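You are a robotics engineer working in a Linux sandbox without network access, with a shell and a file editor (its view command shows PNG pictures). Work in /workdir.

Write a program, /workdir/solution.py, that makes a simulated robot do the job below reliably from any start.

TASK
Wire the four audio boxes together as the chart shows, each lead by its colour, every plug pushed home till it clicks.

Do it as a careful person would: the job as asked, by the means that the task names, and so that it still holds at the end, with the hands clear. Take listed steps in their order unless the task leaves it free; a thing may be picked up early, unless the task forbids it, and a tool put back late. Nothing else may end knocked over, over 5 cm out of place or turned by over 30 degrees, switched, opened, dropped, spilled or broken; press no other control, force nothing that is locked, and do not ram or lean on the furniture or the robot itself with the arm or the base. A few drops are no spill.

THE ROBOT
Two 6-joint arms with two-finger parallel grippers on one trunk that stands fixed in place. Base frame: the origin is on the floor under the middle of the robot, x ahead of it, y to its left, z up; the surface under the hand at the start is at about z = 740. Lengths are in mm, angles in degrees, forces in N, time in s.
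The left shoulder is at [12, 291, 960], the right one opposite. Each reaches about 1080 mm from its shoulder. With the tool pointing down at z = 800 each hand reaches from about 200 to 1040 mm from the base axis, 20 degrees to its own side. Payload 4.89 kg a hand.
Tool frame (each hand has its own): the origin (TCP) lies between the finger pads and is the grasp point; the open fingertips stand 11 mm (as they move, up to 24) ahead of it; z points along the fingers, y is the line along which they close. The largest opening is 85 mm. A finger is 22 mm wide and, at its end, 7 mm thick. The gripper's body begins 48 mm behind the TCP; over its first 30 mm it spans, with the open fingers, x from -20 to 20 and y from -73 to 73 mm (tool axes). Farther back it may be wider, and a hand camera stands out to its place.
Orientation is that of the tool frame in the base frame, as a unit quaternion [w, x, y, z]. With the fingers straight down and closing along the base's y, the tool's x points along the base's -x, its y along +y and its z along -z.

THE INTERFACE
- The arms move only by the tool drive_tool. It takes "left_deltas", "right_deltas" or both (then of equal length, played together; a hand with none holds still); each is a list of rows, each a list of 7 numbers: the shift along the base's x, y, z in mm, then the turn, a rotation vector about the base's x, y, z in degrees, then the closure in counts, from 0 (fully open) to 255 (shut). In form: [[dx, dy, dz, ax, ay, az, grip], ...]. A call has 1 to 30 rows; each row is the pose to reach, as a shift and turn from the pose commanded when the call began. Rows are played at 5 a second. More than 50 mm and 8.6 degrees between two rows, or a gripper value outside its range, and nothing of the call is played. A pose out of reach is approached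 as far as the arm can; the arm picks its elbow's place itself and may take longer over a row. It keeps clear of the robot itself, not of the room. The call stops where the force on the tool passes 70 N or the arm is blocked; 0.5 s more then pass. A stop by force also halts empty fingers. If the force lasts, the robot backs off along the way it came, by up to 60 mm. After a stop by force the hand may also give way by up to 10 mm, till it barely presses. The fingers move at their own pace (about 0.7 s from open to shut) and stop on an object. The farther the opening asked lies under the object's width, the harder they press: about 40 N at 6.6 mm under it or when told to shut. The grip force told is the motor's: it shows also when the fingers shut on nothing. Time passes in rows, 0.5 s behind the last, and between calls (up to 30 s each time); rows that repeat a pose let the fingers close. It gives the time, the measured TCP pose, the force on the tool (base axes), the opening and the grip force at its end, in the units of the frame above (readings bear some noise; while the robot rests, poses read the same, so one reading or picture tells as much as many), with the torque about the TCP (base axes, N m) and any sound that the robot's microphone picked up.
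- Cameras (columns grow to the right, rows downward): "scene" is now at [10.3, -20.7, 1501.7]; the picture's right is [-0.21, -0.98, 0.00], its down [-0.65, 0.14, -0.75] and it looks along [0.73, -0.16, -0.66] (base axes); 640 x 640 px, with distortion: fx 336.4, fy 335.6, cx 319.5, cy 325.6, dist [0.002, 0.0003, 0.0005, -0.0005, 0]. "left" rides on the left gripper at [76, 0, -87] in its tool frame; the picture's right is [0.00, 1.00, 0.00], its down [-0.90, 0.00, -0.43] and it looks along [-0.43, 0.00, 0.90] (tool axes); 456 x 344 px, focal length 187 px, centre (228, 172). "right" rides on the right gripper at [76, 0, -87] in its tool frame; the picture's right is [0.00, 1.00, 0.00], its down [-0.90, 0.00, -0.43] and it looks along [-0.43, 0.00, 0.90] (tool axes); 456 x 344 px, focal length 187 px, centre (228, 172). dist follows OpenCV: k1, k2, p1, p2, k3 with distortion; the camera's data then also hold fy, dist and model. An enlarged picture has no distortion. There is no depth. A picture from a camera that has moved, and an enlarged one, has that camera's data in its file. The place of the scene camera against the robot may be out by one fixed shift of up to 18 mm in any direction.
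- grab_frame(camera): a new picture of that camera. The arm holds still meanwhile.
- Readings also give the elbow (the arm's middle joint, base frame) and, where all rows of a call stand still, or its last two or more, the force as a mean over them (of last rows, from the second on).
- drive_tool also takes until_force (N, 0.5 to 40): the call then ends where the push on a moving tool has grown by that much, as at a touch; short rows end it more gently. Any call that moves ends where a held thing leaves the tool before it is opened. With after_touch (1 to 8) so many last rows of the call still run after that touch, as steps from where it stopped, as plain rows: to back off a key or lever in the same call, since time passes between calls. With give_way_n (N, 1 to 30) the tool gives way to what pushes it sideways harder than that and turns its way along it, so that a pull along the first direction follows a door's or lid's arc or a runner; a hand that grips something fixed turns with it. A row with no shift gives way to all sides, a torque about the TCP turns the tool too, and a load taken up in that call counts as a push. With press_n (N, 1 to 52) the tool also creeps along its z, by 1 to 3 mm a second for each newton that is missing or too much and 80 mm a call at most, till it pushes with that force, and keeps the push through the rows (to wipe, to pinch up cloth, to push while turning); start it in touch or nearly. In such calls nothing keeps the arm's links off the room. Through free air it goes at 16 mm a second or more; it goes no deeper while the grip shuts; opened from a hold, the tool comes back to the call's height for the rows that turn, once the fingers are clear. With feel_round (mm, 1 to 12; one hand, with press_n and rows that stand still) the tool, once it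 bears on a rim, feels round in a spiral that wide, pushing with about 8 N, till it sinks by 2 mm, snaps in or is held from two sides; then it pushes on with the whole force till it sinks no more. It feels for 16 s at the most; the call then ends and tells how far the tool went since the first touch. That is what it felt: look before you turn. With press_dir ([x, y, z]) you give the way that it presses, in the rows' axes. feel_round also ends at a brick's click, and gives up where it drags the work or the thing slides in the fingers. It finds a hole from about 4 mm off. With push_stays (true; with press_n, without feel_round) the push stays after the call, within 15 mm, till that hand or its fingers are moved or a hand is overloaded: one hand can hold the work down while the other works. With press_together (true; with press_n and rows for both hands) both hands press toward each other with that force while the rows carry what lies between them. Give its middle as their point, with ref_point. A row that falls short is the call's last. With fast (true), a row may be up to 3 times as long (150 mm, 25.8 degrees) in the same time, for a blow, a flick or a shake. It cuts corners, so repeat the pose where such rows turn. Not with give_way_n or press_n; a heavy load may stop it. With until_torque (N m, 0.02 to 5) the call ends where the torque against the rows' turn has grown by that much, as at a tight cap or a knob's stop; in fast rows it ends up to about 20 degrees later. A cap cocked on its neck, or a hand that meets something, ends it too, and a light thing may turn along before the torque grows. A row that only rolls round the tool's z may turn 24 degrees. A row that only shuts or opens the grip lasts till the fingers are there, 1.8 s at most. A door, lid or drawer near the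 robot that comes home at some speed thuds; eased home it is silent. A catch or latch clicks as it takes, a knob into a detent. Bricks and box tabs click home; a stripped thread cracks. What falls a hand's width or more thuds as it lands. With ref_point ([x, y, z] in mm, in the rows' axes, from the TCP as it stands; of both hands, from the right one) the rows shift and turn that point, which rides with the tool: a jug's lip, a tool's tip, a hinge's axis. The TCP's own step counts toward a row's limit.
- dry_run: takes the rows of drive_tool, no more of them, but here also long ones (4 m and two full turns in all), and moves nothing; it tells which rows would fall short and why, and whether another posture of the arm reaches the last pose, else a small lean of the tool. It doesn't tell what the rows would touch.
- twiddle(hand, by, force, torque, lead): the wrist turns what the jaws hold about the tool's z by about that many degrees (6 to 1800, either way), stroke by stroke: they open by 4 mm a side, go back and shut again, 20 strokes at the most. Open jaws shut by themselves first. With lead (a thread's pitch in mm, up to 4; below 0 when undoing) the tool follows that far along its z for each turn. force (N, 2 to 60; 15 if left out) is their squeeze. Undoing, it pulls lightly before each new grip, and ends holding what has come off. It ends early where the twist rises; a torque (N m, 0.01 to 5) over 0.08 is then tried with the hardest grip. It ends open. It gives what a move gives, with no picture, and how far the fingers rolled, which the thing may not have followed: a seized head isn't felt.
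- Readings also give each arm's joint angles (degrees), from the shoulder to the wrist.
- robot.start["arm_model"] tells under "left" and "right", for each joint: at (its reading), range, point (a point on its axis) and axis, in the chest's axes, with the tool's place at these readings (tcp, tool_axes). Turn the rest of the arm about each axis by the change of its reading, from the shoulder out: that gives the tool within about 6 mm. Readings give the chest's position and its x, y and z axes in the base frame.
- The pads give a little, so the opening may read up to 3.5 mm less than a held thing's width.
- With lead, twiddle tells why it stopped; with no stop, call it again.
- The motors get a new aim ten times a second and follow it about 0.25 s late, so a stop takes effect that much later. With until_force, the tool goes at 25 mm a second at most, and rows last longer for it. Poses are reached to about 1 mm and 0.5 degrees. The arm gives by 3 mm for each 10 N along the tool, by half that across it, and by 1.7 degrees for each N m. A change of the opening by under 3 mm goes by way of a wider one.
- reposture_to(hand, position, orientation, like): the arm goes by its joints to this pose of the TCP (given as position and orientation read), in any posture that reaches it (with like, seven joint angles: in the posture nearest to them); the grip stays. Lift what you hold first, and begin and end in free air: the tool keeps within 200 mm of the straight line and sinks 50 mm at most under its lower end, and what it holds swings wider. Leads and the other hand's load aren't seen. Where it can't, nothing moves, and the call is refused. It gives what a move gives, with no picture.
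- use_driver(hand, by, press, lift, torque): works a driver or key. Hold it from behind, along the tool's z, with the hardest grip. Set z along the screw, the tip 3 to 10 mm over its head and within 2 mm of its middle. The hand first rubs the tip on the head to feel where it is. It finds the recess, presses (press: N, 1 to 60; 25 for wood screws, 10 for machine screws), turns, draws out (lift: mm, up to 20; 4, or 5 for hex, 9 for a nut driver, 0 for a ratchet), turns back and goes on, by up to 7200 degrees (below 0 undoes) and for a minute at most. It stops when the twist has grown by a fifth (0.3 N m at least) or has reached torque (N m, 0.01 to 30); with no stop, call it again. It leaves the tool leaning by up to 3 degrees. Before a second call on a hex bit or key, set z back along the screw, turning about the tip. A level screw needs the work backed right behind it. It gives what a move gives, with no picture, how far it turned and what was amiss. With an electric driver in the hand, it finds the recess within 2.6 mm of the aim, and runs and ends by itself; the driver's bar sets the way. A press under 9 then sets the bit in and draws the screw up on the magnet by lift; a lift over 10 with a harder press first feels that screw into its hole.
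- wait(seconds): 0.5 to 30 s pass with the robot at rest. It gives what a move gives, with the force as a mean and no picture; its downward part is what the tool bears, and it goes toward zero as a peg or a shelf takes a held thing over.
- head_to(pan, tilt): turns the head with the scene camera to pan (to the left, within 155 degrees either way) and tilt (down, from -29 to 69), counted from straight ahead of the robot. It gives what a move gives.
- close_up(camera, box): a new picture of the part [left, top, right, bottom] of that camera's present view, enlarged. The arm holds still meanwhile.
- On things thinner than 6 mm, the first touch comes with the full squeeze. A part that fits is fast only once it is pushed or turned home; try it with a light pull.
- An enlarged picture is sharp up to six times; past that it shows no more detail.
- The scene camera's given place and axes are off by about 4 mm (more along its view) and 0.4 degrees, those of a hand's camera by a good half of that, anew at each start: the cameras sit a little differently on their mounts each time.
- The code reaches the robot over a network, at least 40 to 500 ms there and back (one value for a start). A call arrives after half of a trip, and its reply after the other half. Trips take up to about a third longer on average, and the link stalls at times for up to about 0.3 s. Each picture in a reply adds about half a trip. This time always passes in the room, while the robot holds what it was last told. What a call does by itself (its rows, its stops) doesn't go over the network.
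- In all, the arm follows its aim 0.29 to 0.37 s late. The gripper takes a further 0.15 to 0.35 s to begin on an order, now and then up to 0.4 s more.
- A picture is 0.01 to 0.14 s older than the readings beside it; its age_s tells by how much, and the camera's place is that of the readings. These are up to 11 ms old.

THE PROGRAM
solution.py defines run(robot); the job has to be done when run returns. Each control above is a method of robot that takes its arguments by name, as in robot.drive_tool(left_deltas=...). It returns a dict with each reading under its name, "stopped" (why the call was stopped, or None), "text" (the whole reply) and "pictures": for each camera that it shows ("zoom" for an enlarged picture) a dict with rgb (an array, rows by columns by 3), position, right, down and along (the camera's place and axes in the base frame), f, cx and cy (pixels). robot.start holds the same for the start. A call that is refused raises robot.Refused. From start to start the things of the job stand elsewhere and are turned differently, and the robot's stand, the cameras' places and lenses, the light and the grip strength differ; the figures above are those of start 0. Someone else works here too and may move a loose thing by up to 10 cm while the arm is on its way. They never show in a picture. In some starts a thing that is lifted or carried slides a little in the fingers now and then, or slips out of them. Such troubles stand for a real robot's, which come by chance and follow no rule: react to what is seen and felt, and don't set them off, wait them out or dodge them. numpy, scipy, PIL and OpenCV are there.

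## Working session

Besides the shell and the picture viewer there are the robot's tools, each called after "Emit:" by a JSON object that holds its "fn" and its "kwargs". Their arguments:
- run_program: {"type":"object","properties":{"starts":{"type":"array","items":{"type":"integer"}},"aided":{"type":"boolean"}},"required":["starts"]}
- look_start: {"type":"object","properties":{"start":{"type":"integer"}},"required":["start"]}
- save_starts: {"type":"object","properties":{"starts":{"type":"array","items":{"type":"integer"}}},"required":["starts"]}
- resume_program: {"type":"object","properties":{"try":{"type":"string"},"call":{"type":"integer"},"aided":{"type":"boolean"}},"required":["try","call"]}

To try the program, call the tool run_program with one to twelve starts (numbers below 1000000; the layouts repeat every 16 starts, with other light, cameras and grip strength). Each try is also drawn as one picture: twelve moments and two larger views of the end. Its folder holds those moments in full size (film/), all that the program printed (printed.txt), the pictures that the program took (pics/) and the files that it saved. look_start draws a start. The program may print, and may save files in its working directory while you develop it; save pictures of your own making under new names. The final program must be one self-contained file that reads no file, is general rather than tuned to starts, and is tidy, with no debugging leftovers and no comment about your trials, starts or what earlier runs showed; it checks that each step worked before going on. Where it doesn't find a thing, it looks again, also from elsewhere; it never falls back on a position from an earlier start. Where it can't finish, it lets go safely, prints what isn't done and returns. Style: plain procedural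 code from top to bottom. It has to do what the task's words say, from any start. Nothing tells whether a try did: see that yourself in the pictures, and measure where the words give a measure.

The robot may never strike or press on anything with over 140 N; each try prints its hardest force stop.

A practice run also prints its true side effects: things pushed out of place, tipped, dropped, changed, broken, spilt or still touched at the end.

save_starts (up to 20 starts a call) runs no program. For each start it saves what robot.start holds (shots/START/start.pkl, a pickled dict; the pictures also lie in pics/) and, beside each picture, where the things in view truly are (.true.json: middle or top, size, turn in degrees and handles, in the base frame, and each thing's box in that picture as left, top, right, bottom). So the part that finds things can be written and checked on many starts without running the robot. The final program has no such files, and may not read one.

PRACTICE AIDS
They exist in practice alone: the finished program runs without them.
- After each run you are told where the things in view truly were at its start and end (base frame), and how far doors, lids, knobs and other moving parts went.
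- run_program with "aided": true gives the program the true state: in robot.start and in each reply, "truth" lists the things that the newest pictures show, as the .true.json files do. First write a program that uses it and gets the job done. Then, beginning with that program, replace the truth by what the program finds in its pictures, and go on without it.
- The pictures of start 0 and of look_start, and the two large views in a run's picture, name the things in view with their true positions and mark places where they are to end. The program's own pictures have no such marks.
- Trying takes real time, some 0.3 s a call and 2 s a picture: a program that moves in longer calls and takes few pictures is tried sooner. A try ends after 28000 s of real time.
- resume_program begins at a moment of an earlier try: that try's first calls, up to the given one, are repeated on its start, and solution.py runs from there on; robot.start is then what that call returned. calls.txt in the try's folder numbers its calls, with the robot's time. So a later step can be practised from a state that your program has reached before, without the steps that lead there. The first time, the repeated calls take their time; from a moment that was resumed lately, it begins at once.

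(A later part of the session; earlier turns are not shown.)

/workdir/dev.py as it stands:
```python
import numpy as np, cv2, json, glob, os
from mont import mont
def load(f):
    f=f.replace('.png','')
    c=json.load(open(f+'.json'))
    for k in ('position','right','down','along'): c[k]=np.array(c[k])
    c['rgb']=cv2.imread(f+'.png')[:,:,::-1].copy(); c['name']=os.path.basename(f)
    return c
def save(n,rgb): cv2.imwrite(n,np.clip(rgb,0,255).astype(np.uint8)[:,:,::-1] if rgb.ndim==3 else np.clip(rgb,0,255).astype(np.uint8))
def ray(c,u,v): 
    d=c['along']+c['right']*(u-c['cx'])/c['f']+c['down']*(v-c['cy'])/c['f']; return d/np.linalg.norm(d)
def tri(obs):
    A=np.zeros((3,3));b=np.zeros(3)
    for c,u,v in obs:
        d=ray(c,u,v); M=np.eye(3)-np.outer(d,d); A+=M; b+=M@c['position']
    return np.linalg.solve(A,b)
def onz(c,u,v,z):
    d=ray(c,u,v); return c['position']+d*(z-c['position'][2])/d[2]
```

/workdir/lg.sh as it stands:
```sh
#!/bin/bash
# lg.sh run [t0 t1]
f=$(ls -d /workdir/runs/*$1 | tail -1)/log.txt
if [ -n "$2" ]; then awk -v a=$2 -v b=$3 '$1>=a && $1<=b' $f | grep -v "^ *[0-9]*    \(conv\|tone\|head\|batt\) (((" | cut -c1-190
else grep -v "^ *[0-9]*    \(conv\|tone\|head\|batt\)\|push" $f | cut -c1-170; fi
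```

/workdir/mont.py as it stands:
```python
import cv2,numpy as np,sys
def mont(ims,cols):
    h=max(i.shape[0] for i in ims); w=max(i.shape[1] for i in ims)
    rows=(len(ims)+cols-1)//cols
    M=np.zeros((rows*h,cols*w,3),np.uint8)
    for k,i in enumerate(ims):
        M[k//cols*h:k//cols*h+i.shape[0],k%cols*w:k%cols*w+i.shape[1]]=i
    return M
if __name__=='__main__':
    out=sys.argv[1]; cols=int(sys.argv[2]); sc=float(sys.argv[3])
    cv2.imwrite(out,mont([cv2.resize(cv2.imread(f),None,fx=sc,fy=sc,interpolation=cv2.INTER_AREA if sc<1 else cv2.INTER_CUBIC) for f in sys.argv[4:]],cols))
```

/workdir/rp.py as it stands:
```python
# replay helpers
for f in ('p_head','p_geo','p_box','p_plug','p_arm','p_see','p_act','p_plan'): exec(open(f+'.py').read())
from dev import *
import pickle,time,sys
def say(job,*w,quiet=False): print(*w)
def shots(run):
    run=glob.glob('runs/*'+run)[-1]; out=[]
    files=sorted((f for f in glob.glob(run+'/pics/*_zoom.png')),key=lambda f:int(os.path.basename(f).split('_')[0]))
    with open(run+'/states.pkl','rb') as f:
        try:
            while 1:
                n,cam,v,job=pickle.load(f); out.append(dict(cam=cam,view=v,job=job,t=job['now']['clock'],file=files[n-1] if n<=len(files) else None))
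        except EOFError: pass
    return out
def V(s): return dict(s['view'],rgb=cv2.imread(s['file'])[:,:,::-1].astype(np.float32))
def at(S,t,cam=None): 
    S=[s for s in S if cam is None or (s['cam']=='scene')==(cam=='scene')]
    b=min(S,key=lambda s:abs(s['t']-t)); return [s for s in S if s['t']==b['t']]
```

View /workdir/v/a.png

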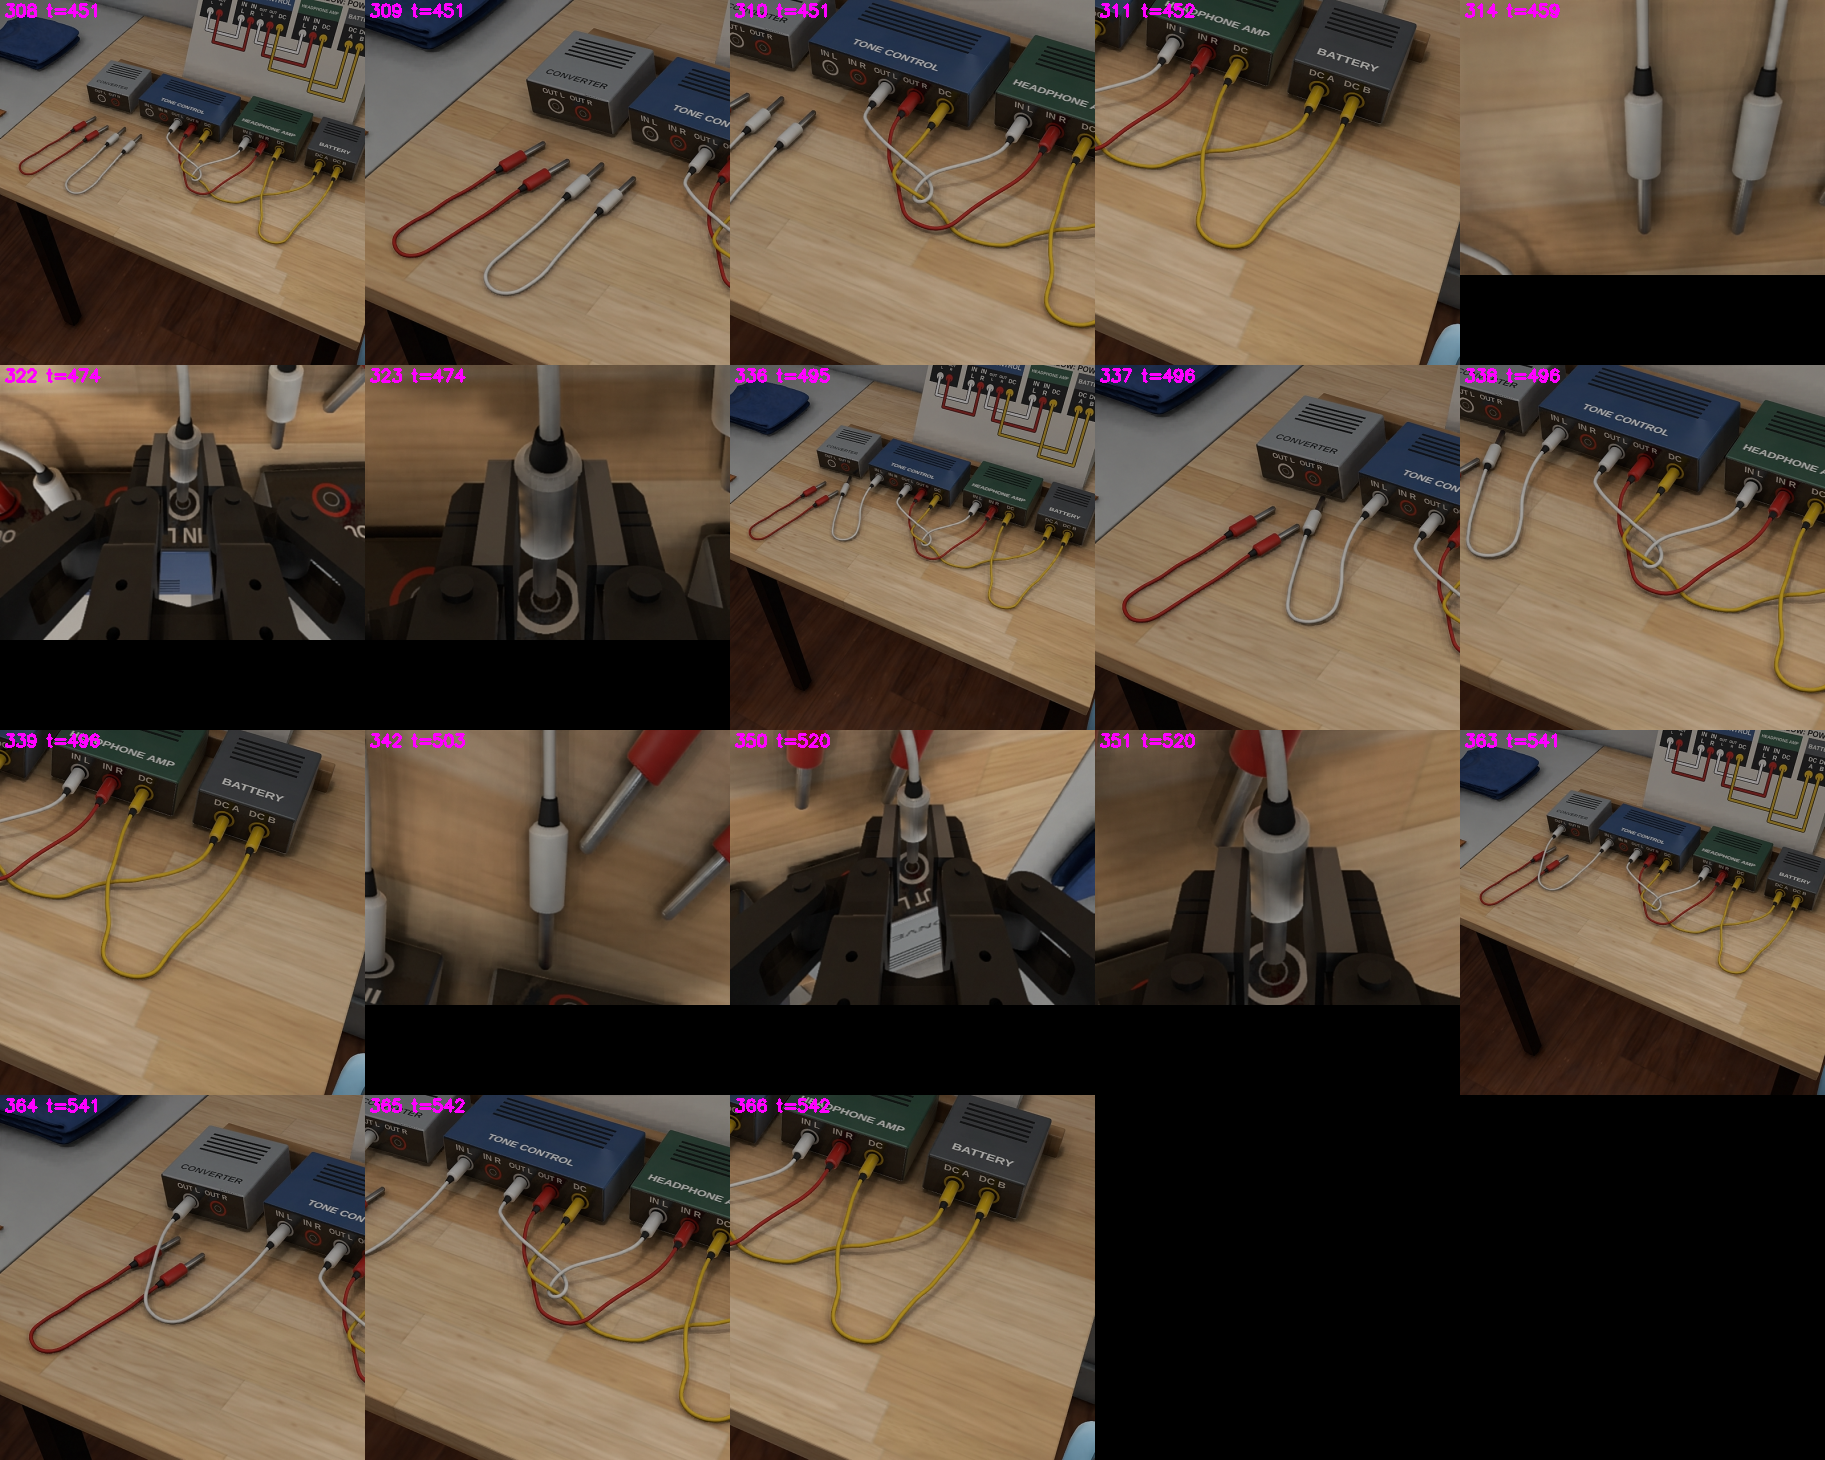

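```bash
cd /workdir && ./lg.sh 011_start57 | grep -v "calview\|order\|  in " | cut -c1-130 | sed -n '8,75p'
```

```text
  50 survey 0 [('r', 2.0), ('r', 2.0), ('r', 2.0), ('w', 2.0), ('r', 2.0), ('w', 2.0), ('w', 2.0), ('w', 2.0), ('y', 1.9), ('y', 1
  50 white s,d,yaw 125 160 -19 -> ('headphone amp', 0) ['right', 22, 0, 537, 7] 
  63   look [-0.5  0.5  0.3] z 7.3 dyaw 0 tilt 2 sc 2.05 fit 1.0
  70   grip [ 0.  0. 24.  0.] short -0.2 w 12.9
  81   box (([-0.4,  0. ,  0.2]), ([0.7, 0.3, 0.6]))
  81   held [ 0.7 -0.2 -0.1] [-0. -0. -0.] 1.0 1
  90   home True [-1.2 -0.1  0.2] 8
  99 survey 1 [('r', 2.0), ('r', 2.0), ('w', 2.0), ('w', 2.0), ('r', 2.0), ('r', 2.0), ('w', 2.0), ('y', 1.9), ('y', 1.9), ('y', 1
  99   ends [30.  2. 30.] [73.  4. 73.]
  99 white s,d,yaw 61 100 49 -> ('tone control', 2) ['right', 22, 0, 644, 7] 
 110   look [0.1 0.6 0.7] z 7.7 dyaw 0 tilt 3 sc 2.05 fit 1.0
 116   grip [ 0.  0. 24.  0.] short 0.1 w 13.2
 126   box (([-0.2,  0. ,  0.1]), ([0.6, 0.3, 0.8, 0.3, 0.6]))
 126   held [ 0.9 -0.1 -0.1] [-0. -1. -0.] 1.0 1
 135   home True [-1.3  0.3 -0.1] 8
 144 survey 2 [('r', 2.0), ('r', 2.0), ('r', 2.0), ('w', 2.0), ('r', 2.0), ('w', 2.0), ('y', 1.9), ('y', 1.9), ('y', 1.9), ('y', 1
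 144 red s,d,yaw -29 135 5 -> ('tone control', 3) ['right', 22, 0, 654, 7] 
 156   look [ 0.8  0.2 -1.1] z 5.9 dyaw -2 tilt 3 sc 2.05 fit 0.84
 163   grip [ 0.  0. 24.  0.] short 0.2 w 13.3
 173   box (([0.2, 0. , 0.1]), ([0.2, 0.5, 0. , 0.8, 0.2]))
 173   held [0.5 0.2 0.1] [-0. -0. -0.] 1.0 1
 183   home True [-1.2 -0.2  0.5] 8
 191 survey 3 [('r', 2.0), ('r', 2.0), ('w', 2.0), ('w', 2.0), ('y', 1.9), ('y', 1.9), ('r', 1.9), ('y', 1.9), ('y', 1.9)]
 191   ends [30. 30.  4.] [73. 73.  5.]
 191 red s,d,yaw 9 36 41 -> ('headphone amp', 1) ['right', 29, 0, 591, -10] 
 202   look [-3.1  1.   0.8] z 7.8 dyaw -1 tilt 1 sc 2.05 fit 0.92
 202   blocked False [129.3   0.   20.4   0. ] -8.4
 211   draw 6 [-63.   7.  -2.] [-69. -10.   0.] short -0.5 w 2.3
 223 survey 3 [('r', 2.0), ('r', 2.0), ('w', 2.0), ('w', 2.0), ('y', 1.9), ('y', 1.9), ('y', 1.9), ('r', 1.8), ('y', 1.8)]
 223   ends [30. 30.  3.] [73. 73.  4.]
 223 red s,d,yaw 85 47 25 -> ('headphone amp', 1) ['right', 35, 0, 508, 0] 
 235   look [-1.1  0.3 -1.2] z 5.8 dyaw 1 tilt 2 sc 1.85 fit 0.9
 240    stop: row 7 (right hand): the force on the tool changed by as much as was asked; the  {'until_force': 5}
 240    touch [-1.8  0.9  3.4]
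 240   grip [ 0.  0. 24.  0.] short 3.9 w 23.7
 246 survey 3 [('r', 2.0), ('r', 2.0), ('w', 2.0), ('w', 2.0), ('y', 1.9), ('y', 1.9), ('r', 1.8), ('y', 1.8), ('y', 1.8)]
 246   ends [30. 30.  3.] [73. 73.  4.]
 246 red s,d,yaw 85 47 25 -> ('headphone amp', 1) ['right', 35, 0, 508, 0] 
 256   look [-0.8  0.3 -1.3] z 5.7 dyaw 1 tilt 2 sc 1.84 fit 0.96
 261    stop: row 6 (right hand): the force on the tool changed by as much as was asked; the  {'until_force': 5}
 261    touch [-1.7  0.5  4. ]
 261   grip [ 0.  0. 24.  0.] short 4.3 w 23.7
 268 survey 3 [('r', 2.0), ('r', 2.0), ('w', 2.0), ('w', 2.0), ('y', 1.9), ('y', 1.9), ('r', 1.8), ('y', 1.8), ('y', 1.8)]
 268   ends [30. 30.  3.] [73. 73.  4.]
 268 red s,d,yaw 85 47 27 -> ('headphone amp', 1) ['right', 35, 0, 504, 1] 
 277   look [-0.   0.3 -1.4] z 5.6 dyaw -1 tilt 3 sc 1.84 fit 0.9
 277   blocked True [ 0.  0. 24.  0.] 1.3
 286   draw 1 [-29.  10.  -2.] [-24.   8.  -0.] short -0.1 w 6.1
 296 survey 3 [('r', 2.0), ('r', 2.0), ('w', 2.0), ('w', 2.0), ('y', 1.9), ('y', 1.9), ('r', 1.8), ('y', 1.8), ('y', 1.8)]
 296   ends [30. 30.  3.] [73. 73.  4.]
 296 red s,d,yaw 100 56 19 -> ('headphone amp', 1) ['right', 35, 0, 499, 2] 
 306   look [-0.8  0.3 -1. ] z 6.0 dyaw 0 tilt 2 sc 1.89 fit 0.92
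 312   grip [ 0.  0. 24.  0.] short -0.3 w 13.0
 318    stop: row 4 (right hand): the force on the tool changed by as much as was asked; the  {'until_force': 3.5}
 332 survey 3 [('r', 2.0), ('r', 2.0), ('w', 2.0), ('w', 2.0), ('y', 1.9), ('y', 1.9), ('r', 1.8), ('y', 1.8), ('y', 1.8)]
 332   ends [30. 30.  2.] [73. 73.  4.]
 332 red s,d,yaw 98 53 21 -> ('headphone amp', 1) ['right', 35, 0, 498, -2] 
 341   look [-0.5  0.1 -1. ] z 6.0 dyaw 0 tilt 2 sc 1.9 fit 0.92
 347   grip [ 1.2 -3.  24.   0. ] short 0.7 w 12.8
 354    stop: row 4 (right hand): the force on the tool changed by as much as was asked; the  {'until_force': 3.5}
 367 survey 3 [('r', 2.0), ('r', 2.0), ('w', 2.0), ('w', 2.0), ('y', 1.9), ('y', 1.9), ('r', 1.8), ('y', 1.8), ('y', 1.8)]
 367   ends [30. 30.  3.] [73. 73.  5.]
 367 red s,d,yaw 98 51 25 -> ('headphone amp', 1) ['right', 15, 0, 541, -2] 
 376   look [-1.5  0.9  0.1] z 7.1 dyaw -1 tilt 4 sc 1.97 fit 0.86
 376   blocked True [ 8.4  2.  20.4  0. ] -0.4
 384   draw 1 [-29.  11.  -2.] [-23.   9.  -0.] short 0.1 w 6.0
 394 survey 3 [('r', 2.0), ('r', 2.0), ('w', 2.0), ('w', 2.0), ('y', 1.9), ('y', 1.9), ('r', 1.8), ('y', 1.8), ('y', 1.8)]
 394   ends [30. 30.  2.] [73. 73.  4.]
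```

```bash
cd /workdir && cat > ph.py <<'E'
# ph.py run t[s|h][k] ... : chosen pictures; s2 = third scene picture of that survey
import sys,re
from rp import *
from mont import mont
S=shots(sys.argv[1]); ims=[]
for a in sys.argv[2:]:
    m=re.match(r'(\d+)([sh])(\d*)',a); L=at(S,int(m[1]),'scene' if m[2]=='s' else 'hand'); s=L[min(int(m[3] or 0),len(L)-1)]
    im=cv2.imread(s['file'])
    if m[2]=='s': im=im[80:563]
    im=cv2.resize(im,(456,344),interpolation=cv2.INTER_AREA); cv2.putText(im,f"{sys.argv[1][-2:]} t={s['t']:.0f}",(4,16),0,.6,(255,0,255),2); ims.append(im)
cv2.imwrite('v/a.png',mont(ims,3 if len(ims) in(3,5,6,9) else 4))
E
python ph.py 011_start57 144s2 191s2 223s2 235h 306h 332s2 394s2 485s2; ./lg.sh 011_start57 394 490| grep -v "calview\|order\|  in \|survey\|ends" | cut -c1-130
```

```text
 394    tone (([-0.1,  0. , -0. ]), ([1. , 1. , 0.4, 0.4, 1. ]))
 394    head (([ 0., -0.,  0.]), ([0.5, 1. , 1. ]))
 394    conv (([-0. ,  0.2,  0. ]), ([1., 1.]))
 394    batt (([ 0., -0., -0.]), ([1., 1.]))
 394 red s,d,yaw 112 56 13 -> ('headphone amp', 1) ['right', 29, 0, 512, -2] 
 403   look [-1.8  0.9 -0.7] z 6.3 dyaw 0 tilt 3 sc 2.02 fit 0.9
 409   grip [ 5.9 -3.  20.4  0. ] short 0.2 w 13.4
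 415    stop: row 3 (right hand): the force on the tool changed by as much as was asked; the  {'until_force': 3.5}
 428    tone (([ 0.1, -0. ,  0. ]), ([1. , 1. , 0.4, 0.4, 1. ]))
 428    head (([-0.8, -0.4,  0.4]), ([0.5, 1. , 1. ]))
 428    conv (([-0., -0.,  0.]), ([1., 1.]))
 428    batt (([-0.1,  0. ,  0. ]), ([1., 1.]))
 428 red s,d,yaw 112 56 13 -> ('headphone amp', 1) ['right', 29, 0, 512, -1] 
 436   look [-0.1 -0.6 -1.1] z 5.9 dyaw 0 tilt 3 sc 2.0 fit 0.96
 443   grip [ 3.3 -3.  20.4  0. ] short 0.7 w 13.2
 449    stop: row 3 (right hand): the force on the tool changed by as much as was asked; the  {'until_force': 3.5}
 454    stop: row 4 (right hand): the force on the tool changed by as much as was asked; the  {'until_force': 4}
 461    tone (([-0., -0., -0.]), ([1. , 1. , 0.4, 0.4, 1. ]))
 461    head (([-2.2, -2.1,  1.5]), ([0.5, 1. , 1. ]))
 461    conv (([ 0. , -0.2, -0. ]), ([1., 1.]))
 461    batt (([ 0.1, -0.1, -0. ]), ([1., 1.]))
 461 red s,d,yaw 110 52 15 -> ('headphone amp', 1) ['right', 35, 0, 497, -3] 
 469   look [-0.2  0.2 -1.3] z 5.7 dyaw 0 tilt 2 sc 1.95 fit 0.84
 469   blocked True [ 7.2 -5.  20.4  0. ] -0.3
 478   draw 1 [-27.  15.  -2.] [-22.  12.  -0.] short 0.4 w 5.6
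 488 troubles [0, 0, 0, 0, 0, 0, 0, 10, 0, 0, 0, 0]
```

View /workdir/v/a.png

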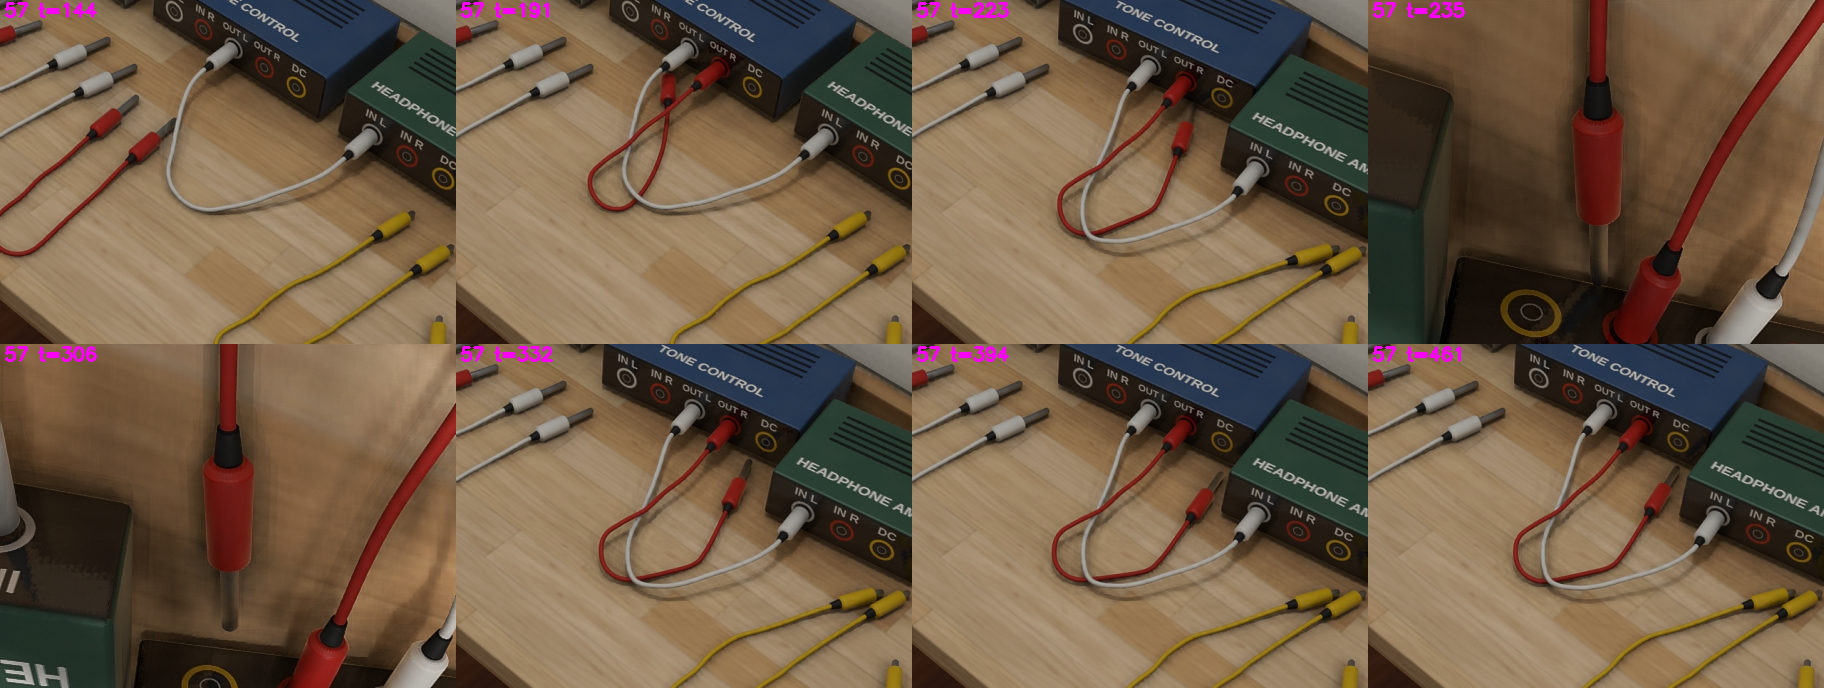

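```bash
cd /workdir && ./lg.sh 011_start58 | grep -v "calview\|order\|  in " | cut -c1-130 | tail -32;  ./lg.sh 011_start59 | grep -v "calview\|order\|  in " | cut -c1-130 | sed -n '8,200p' | grep -v "box ((\|held" | head -80
```

```text
 381   grip [ 0.  0. 24.  0.] short 0.8 w 13.4
 391   box (([-0.7,  0.5, -0.1]), ([0.7, 0. ]))
 391   held [ 0.2 -0.3  1.1] [-0. -0. -0.] 1.0 1
 405   home True [ 3.4  0.6 -0.4] 10
 413 survey 6 [('r', 2.0), ('w', 1.5), ('w', 1.4)]
 413 red s,d,yaw -146 97 23 -> ('converter', 1) ['right', 35, 30, 749, 7] 
 423   look [-0.3  0.3 -2.7] z 4.3 dyaw -3 tilt 2 sc 2.05 fit 0.86
 431   grip [ 0.  0. 24.  0.] short 0.1 w 12.6
 440   box (([-0.3,  0.4,  0.1]), ([0.1, 0.5]))
 440   held [-0.   0.4  1.2] [-0.  1. -0.] 1.0 1
 453   home True [0.8 0.  0.2] 9
 464 survey 7 [('w', 2.0), ('r', 2.0), ('w', 1.9), ('y', 1.8), ('y', 1.7)]
 464 red s,d,yaw -232 41 11 -> ('tone control', 1) None 
 464 survey 7 [('w', 2.0), ('r', 2.0), ('w', 1.9), ('y', 1.8), ('y', 1.7)]
 464 red s,d,yaw -233 40 11 -> ('tone control', 1) None 
 464 survey 7 [('w', 2.0), ('r', 2.0), ('w', 1.9), ('y', 1.8), ('y', 1.7)]
 464 red s,d,yaw -233 40 11 -> ('tone control', 1) None 
 464 survey 7 [('w', 2.0), ('r', 2.0), ('w', 1.9), ('y', 1.8), ('y', 1.7)]
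 464 red s,d,yaw -233 40 11 -> ('tone control', 1) None 
 464 survey 7 [('w', 2.0), ('r', 2.0), ('w', 1.9), ('y', 1.8), ('y', 1.7)]
 464 red s,d,yaw -233 40 11 -> ('tone control', 1) None 
 464 survey 7 [('w', 2.0), ('r', 2.0), ('w', 1.9), ('y', 1.8), ('y', 1.7)]
 464 red s,d,yaw -233 40 11 -> ('tone control', 1) None 
 464 survey 7 [('w', 2.0), ('r', 2.0), ('w', 1.9), ('y', 1.8), ('y', 1.7)]
 464 red s,d,yaw -233 40 11 -> ('tone control', 1) None 
 464 survey 7 [('w', 2.0), ('r', 2.0), ('w', 1.9), ('y', 1.8), ('y', 1.7)]
 464 red s,d,yaw -233 40 11 -> ('tone control', 1) None 
 464 survey 7 [('w', 2.0), ('r', 2.0), ('w', 1.9), ('y', 1.8), ('y', 1.7)]
 464 red s,d,yaw -233 40 11 -> ('tone control', 1) None 
 464 survey 7 [('w', 2.0), ('r', 2.0), ('w', 1.9), ('y', 1.8), ('y', 1.7)]
 464 red s,d,yaw -233 40 11 -> ('tone control', 1) None 
 464 troubles [0, 0, 0, 10, 0, 0, 0, 1, 0, 0, 0, 0]
  52 survey 0 [('r', 2.0), ('w', 2.0), ('r', 2.0), ('w', 2.0), ('w', 2.0), ('r', 2.0), ('r', 2.0), ('w', 2.0), ('y', 2.0), ('y', 2
  52 white s,d,yaw 82 150 -1 -> ('tone control', 2) ['right', 22, 0, 644, 7] 
  67   look [-1.2  1.6 -0.6] z 6.4 dyaw 0 tilt 3 sc 2.05 fit 1.0
  74   grip [ 0.  0. 24.  0.] short 0.2 w 13.4
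  96   home True [1.  0.5 0. ] 11
 106 survey 1 [('r', 2.0), ('w', 2.0), ('r', 2.0), ('w', 2.0), ('r', 2.0), ('w', 2.0), ('y', 2.0), ('y', 2.0), ('y', 2.0), ('y', 2
 106   ends [ 1. 22. 24.] [ 5. 55. 63.]
 106 white s,d,yaw 125 133 -67 -> ('headphone amp', 0) ['right', 22, 0, 636, 7] 
 118   look [-0.3  0.5  0.3] z 7.3 dyaw -1 tilt -1 sc 2.05 fit 0.82
 125   grip [ 0.  0. 24.  0.] short 0.0 w 13.1
 146   home True [ 0.9 -0.   0.1] 13
 154 survey 2 [('w', 2.0), ('r', 2.0), ('w', 2.0), ('r', 2.0), ('r', 2.0), ('y', 2.0), ('y', 2.0), ('y', 2.0), ('y', 2.0), ('r', 1
 154 red s,d,yaw -148 101 11 -> ('tone control', 1) ['left', 22, 0, 729, 7] 
 166   look [-1.8  3.  -2.1] z 4.9 dyaw -1 tilt 4 sc 2.05 fit 0.76
 173   grip [ 0.  0. 24.  0.] short 0.3 w 12.5
 195   home True [-0.5  0.1  0.3] 7
 203 survey 3 [('w', 2.0), ('r', 2.0), ('y', 2.0), ('r', 2.0), ('y', 2.0), ('y', 2.0), ('y', 2.0), ('r', 1.7), ('w', 1.6)]
 203   ends [26.  1. 23.] [63.  4. 56.]
 203 red s,d,yaw -186 102 57 -> ('converter', 1) ['left', 22, 0, 740, 7] 
 214   look [-3.3  1.8 -1.2] z 5.8 dyaw -1 tilt 3 sc 2.05 fit 0.88
 221   grip [ 0.  0. 24.  0.] short -0.0 w 13.2
 240   home True [0.3 0.4 0. ] 13
 248 survey 4 [('r', 2.0), ('w', 2.0), ('y', 2.0), ('y', 2.0), ('y', 2.0), ('y', 2.0), ('r', 1.7), ('w', 1.6)]
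 248 white s,d,yaw -93 95 5 -> ('tone control', 0) ['right', 22, 0, 725, 7] 
 260   look [-0.2  1.1 -0.3] z 6.7 dyaw -1 tilt 3 sc 2.05 fit 1.0
 267   grip [ 0.  0. 24.  0.] short -0.1 w 12.6
 286   home True [0.3 0.6 0.5] 10
 295 survey 5 [('y', 2.0), ('y', 2.0), ('w', 2.0), ('y', 2.0), ('y', 2.0), ('r', 1.9), ('r', 1.7)]
 295 white s,d,yaw -31 71 -3 -> ('converter', 0) ['left', 22, 0, 751, 7] 
 303   look [-1.8  2.   1. ] z 8.0 dyaw 0 tilt 3 sc 2.05 fit 0.94
 303   blocked False [79.1 -5.  20.4  1.5] 17.1
 312   draw 55 [-21.  23.  -2.] [-70.   7.   0.] short 2.6 w 2.3
 324 survey 5 [('y', 2.0), ('y', 2.0), ('y', 2.0), ('y', 2.0), ('w', 1.7), ('r', 1.6), ('r', 1.5)]
 324 white s,d,yaw 36 116 -43 -> ('converter', 0) ['left', 22, 0, 751, 7] 
 332   look [-1.8  4.8  1.4] z 8.4 dyaw -1 tilt 3 sc 1.93 fit 0.94
 332   blocked False [100.9   2.   20.4   1.5] 50.8
 341   draw 201 [-1. 43. -2.] [41. 37.  0.] short 0.2 w 3.5
 352 survey 5 [('r', 2.0), ('r', 2.0), ('y', 2.0), ('y', 2.0), ('y', 2.0), ('y', 2.0), ('w', 1.7)]
 352 white s,d,yaw 1 107 -45 -> ('converter', 0) ['left', 22, 0, 751, 7] 
 360   look [-1.8  4.   1.7] z 8.7 dyaw 0 tilt 2 sc 2.05 fit 1.0
 360   blocked False [67.6  2.  20.4  1.5] 29.6
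 374   draw 204 [ 1. 43. -4.] [31. 26.  0.] short 0.3 w 4.3
 385 survey 5 [('r', 2.0), ('r', 2.0), ('y', 2.0), ('y', 2.0), ('y', 2.0), ('y', 2.0), ('w', 1.7)]
 385 white s,d,yaw -17 92 -27 -> ('converter', 0) ['left', 22, 0, 751, 7] 
 392   look [-1.9  3.7 -0. ] z 7.0 dyaw 1 tilt 4 sc 2.05 fit 0.9
 397    stop: row 5 (left hand): the force on the tool changed by as much as was asked; the c {'until_force': 5}
 397    touch [-0.2  3.7  9.1]
 397   grip [79.   2.  20.4  1.5] short 9.8 w 20.1
 404 survey 5 [('r', 2.0), ('r', 2.0), ('y', 2.0), ('y', 2.0), ('y', 2.0), ('y', 1.9), ('w', 1.7)]
 404 white s,d,yaw -15 92 -27 -> ('converter', 0) ['left', 22, 0, 751, 7] 
 411   look [-1.5  3.7  0.7] z 7.7 dyaw -1 tilt 2 sc 2.05 fit 1.0
 411   blocked True [68.2  2.  20.4  1.5] 17.7
 422   draw 203 [-12.  41.  -2.] [-54.  45.   0.] short 0.7 w 3.9
 438 survey 5 [('y', 2.0), ('y', 2.0), ('y', 2.0), ('y', 2.0), ('r', 1.9), ('r', 1.8), ('w', 1.7)]
 438 white s,d,yaw 10 165 -59 -> ('converter', 0) ['left', 22, 0, 751, 7] 
 446   look [-0.3  4.5  0.9] z 7.9 dyaw 1 tilt 2 sc 2.05 fit 0.9
 450    stop: row 5 (left hand): the force on the tool changed by as much as was asked; the c {'until_force': 5}
 450    touch [0.8 3.2 8.8]
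 450   grip [71.8  2.  20.4  1.5] short 9.4 w 20.6
 458 survey 5 [('y', 2.0), ('y', 2.0), ('y', 2.0), ('y', 1.9), ('r', 1.9), ('r', 1.8), ('w', 1.7)]
 458 white s,d,yaw 10 165 -59 -> ('converter', 0) ['left', 22, 0, 751, 7] 
 466   look [-0.2  4.4  0.6] z 7.6 dyaw 0 tilt 2 sc 2.05 fit 0.88
 466   blocked True [73.2  2.  20.4  1.5] 82.2
 476   draw 128 [38. 85. -2.] [70.  3.  0.] short 0.5 w 3.0
 489 survey 5 [('r', 2.0), ('r', 2.0), ('y', 2.0), ('y', 2.0), ('y', 2.0), ('w', 2.0), ('y', 2.0)]
 489 white s,d,yaw -32 155 -89 -> ('converter', 0) ['left', 22, 0, 751, 7] 
 499   look [-0.3  2.4  0.3] z 7.3 dyaw 2 tilt 2 sc 2.05 fit 0.84
 503    stop: row 5 (left hand): the force on the tool changed by as much as was asked; the c {'until_force': 5}
 503    touch [1.6 1.6 9. ]
 503   grip [72.   2.  20.4  1.5] short 9.2 w 20.9
 511 survey 5 [('r', 2.0), ('r', 2.0), ('y', 2.0), ('y', 2.0), ('w', 2.0), ('y', 2.0), ('y', 1.9)]
 511 white s,d,yaw -31 155 -87 -> ('converter', 0) ['left', 22, 0, 751, 7] 
 520   look [-0.4  3.   0.7] z 7.7 dyaw 1 tilt 1 sc 2.05 fit 0.88
 520   blocked True [70.2  2.  20.4  1.5] 73.7
 529   draw 306 [31. 35. -2.] [70.  5.  0.] short 2.0 w 3.3
 542 survey 5 [('w', 2.0), ('r', 2.0), ('y', 2.0), ('y', 2.0), ('y', 2.0), ('r', 2.0), ('y', 1.9)]
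 542 white s,d,yaw -36 127 -75 -> ('converter', 0) ['left', 22, 0, 751, 7] 
 552   look [-0.4  2.1  0.6] z 7.6 dyaw 0 tilt 3 sc 2.05 fit 0.94
 556    stop: row 5 (left hand): the force on the tool changed by as much as was asked; the c {'until_force': 5}
 556    touch [2.4 3.1 9.2]
```

```bash
cd /workdir && python ph.py 011_start59 52s0 154s0 248s0 295s0 303h0 324s0 332h0 352s0 360h0 392h0 446h 520h; cp v/a.png v/b.png; python ph.py 011_start58 60s0 330s0 370s0 413s0 464s0 464s1; ./lg.sh 011_start58 | grep -v "calview\|order\|  in \|box ((\|held\|ends\|look\|grip" | cut -c1-130 | sed -n '8,36p'
```

```text
  67 survey 0 [('w', 2.0), ('w', 2.0), ('w', 2.0), ('w', 2.0), ('y', 2.0), ('r', 2.0), ('r', 2.0), ('r', 2.0), ('y', 2.0), ('r', 1
  67 red s,d,yaw -1 80 17 -> ('tone control', 3) ['right', 22, 0, 664, 7] 
 114   home True [0.9 0.1 0.1] 12
 124 survey 1 [('w', 2.0), ('w', 2.0), ('w', 2.0), ('w', 2.0), ('r', 2.0), ('y', 2.0), ('r', 2.0), ('y', 2.0), ('y', 1.9), ('y', 1
 124 red s,d,yaw 44 41 23 -> ('headphone amp', 1) ['right', 35, 0, 587, -11] 
 136   blocked False [83.3 -5.  20.4  0. ] -5.3
 146   draw 1 [-29.  12.  -2.] [-23.   9.  -0.] short -0.3 w 5.5
 158 survey 1 [('w', 2.0), ('w', 2.0), ('w', 2.0), ('w', 2.0), ('r', 2.0), ('y', 2.0), ('r', 2.0), ('y', 2.0), ('y', 1.9), ('y', 1
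 158 red s,d,yaw 65 44 5 -> ('headphone amp', 1) ['right', 35, 0, 592, 3] 
 203   home True [0.7 0.3 0.3] 10
 213 survey 2 [('w', 2.0), ('w', 2.0), ('w', 2.0), ('y', 2.0), ('r', 2.0), ('r', 2.0), ('y', 2.0), ('w', 1.9), ('y', 1.9), ('y', 1
 213 yellow s,d,yaw 300 124 -9 -> ('headphone amp', 2) ['right', 22, 0, 466, 7] 
 252   home True [-1.1  0.1 -0.6] 8
 261 survey 3 [('w', 2.0), ('w', 2.0), ('w', 2.0), ('y', 2.0), ('r', 2.0), ('r', 2.0), ('w', 1.9), ('y', 1.8), ('y', 1.7)]
 261 yellow s,d,yaw 337 133 -45 -> ('battery', 1) ['right', 22, 0, 416, 7] 
 300   home True [ 0.8 -0.1  0. ] 9
 309 survey 4 [('w', 2.0), ('w', 2.0), ('w', 2.0), ('r', 2.0), ('r', 2.0), ('w', 1.9), ('y', 1.8), ('y', 1.7)]
 309 white s,d,yaw -51 116 5 -> ('tone control', 0) ['right', 22, 0, 747, 7] 
 351   home True [ 0.6 -0.2  0.3] 12
 361 survey 5 [('w', 2.0), ('r', 2.0), ('r', 2.0), ('w', 2.0), ('w', 1.9), ('y', 1.8), ('y', 1.7)]
 361 white s,d,yaw -135 55 23 -> ('converter', 0) ['right', 29, 30, 775, 7] 
 405   home True [ 3.4  0.6 -0.4] 10
 413 survey 6 [('r', 2.0), ('w', 1.5), ('w', 1.4)]
 413 red s,d,yaw -146 97 23 -> ('converter', 1) ['right', 35, 30, 749, 7] 
 453   home True [0.8 0.  0.2] 9
 464 survey 7 [('w', 2.0), ('r', 2.0), ('w', 1.9), ('y', 1.8), ('y', 1.7)]
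 464 red s,d,yaw -232 41 11 -> ('tone control', 1) None 
 464 survey 7 [('w', 2.0), ('r', 2.0), ('w', 1.9), ('y', 1.8), ('y', 1.7)]
 464 red s,d,yaw -233 40 11 -> ('tone control', 1) None 
```

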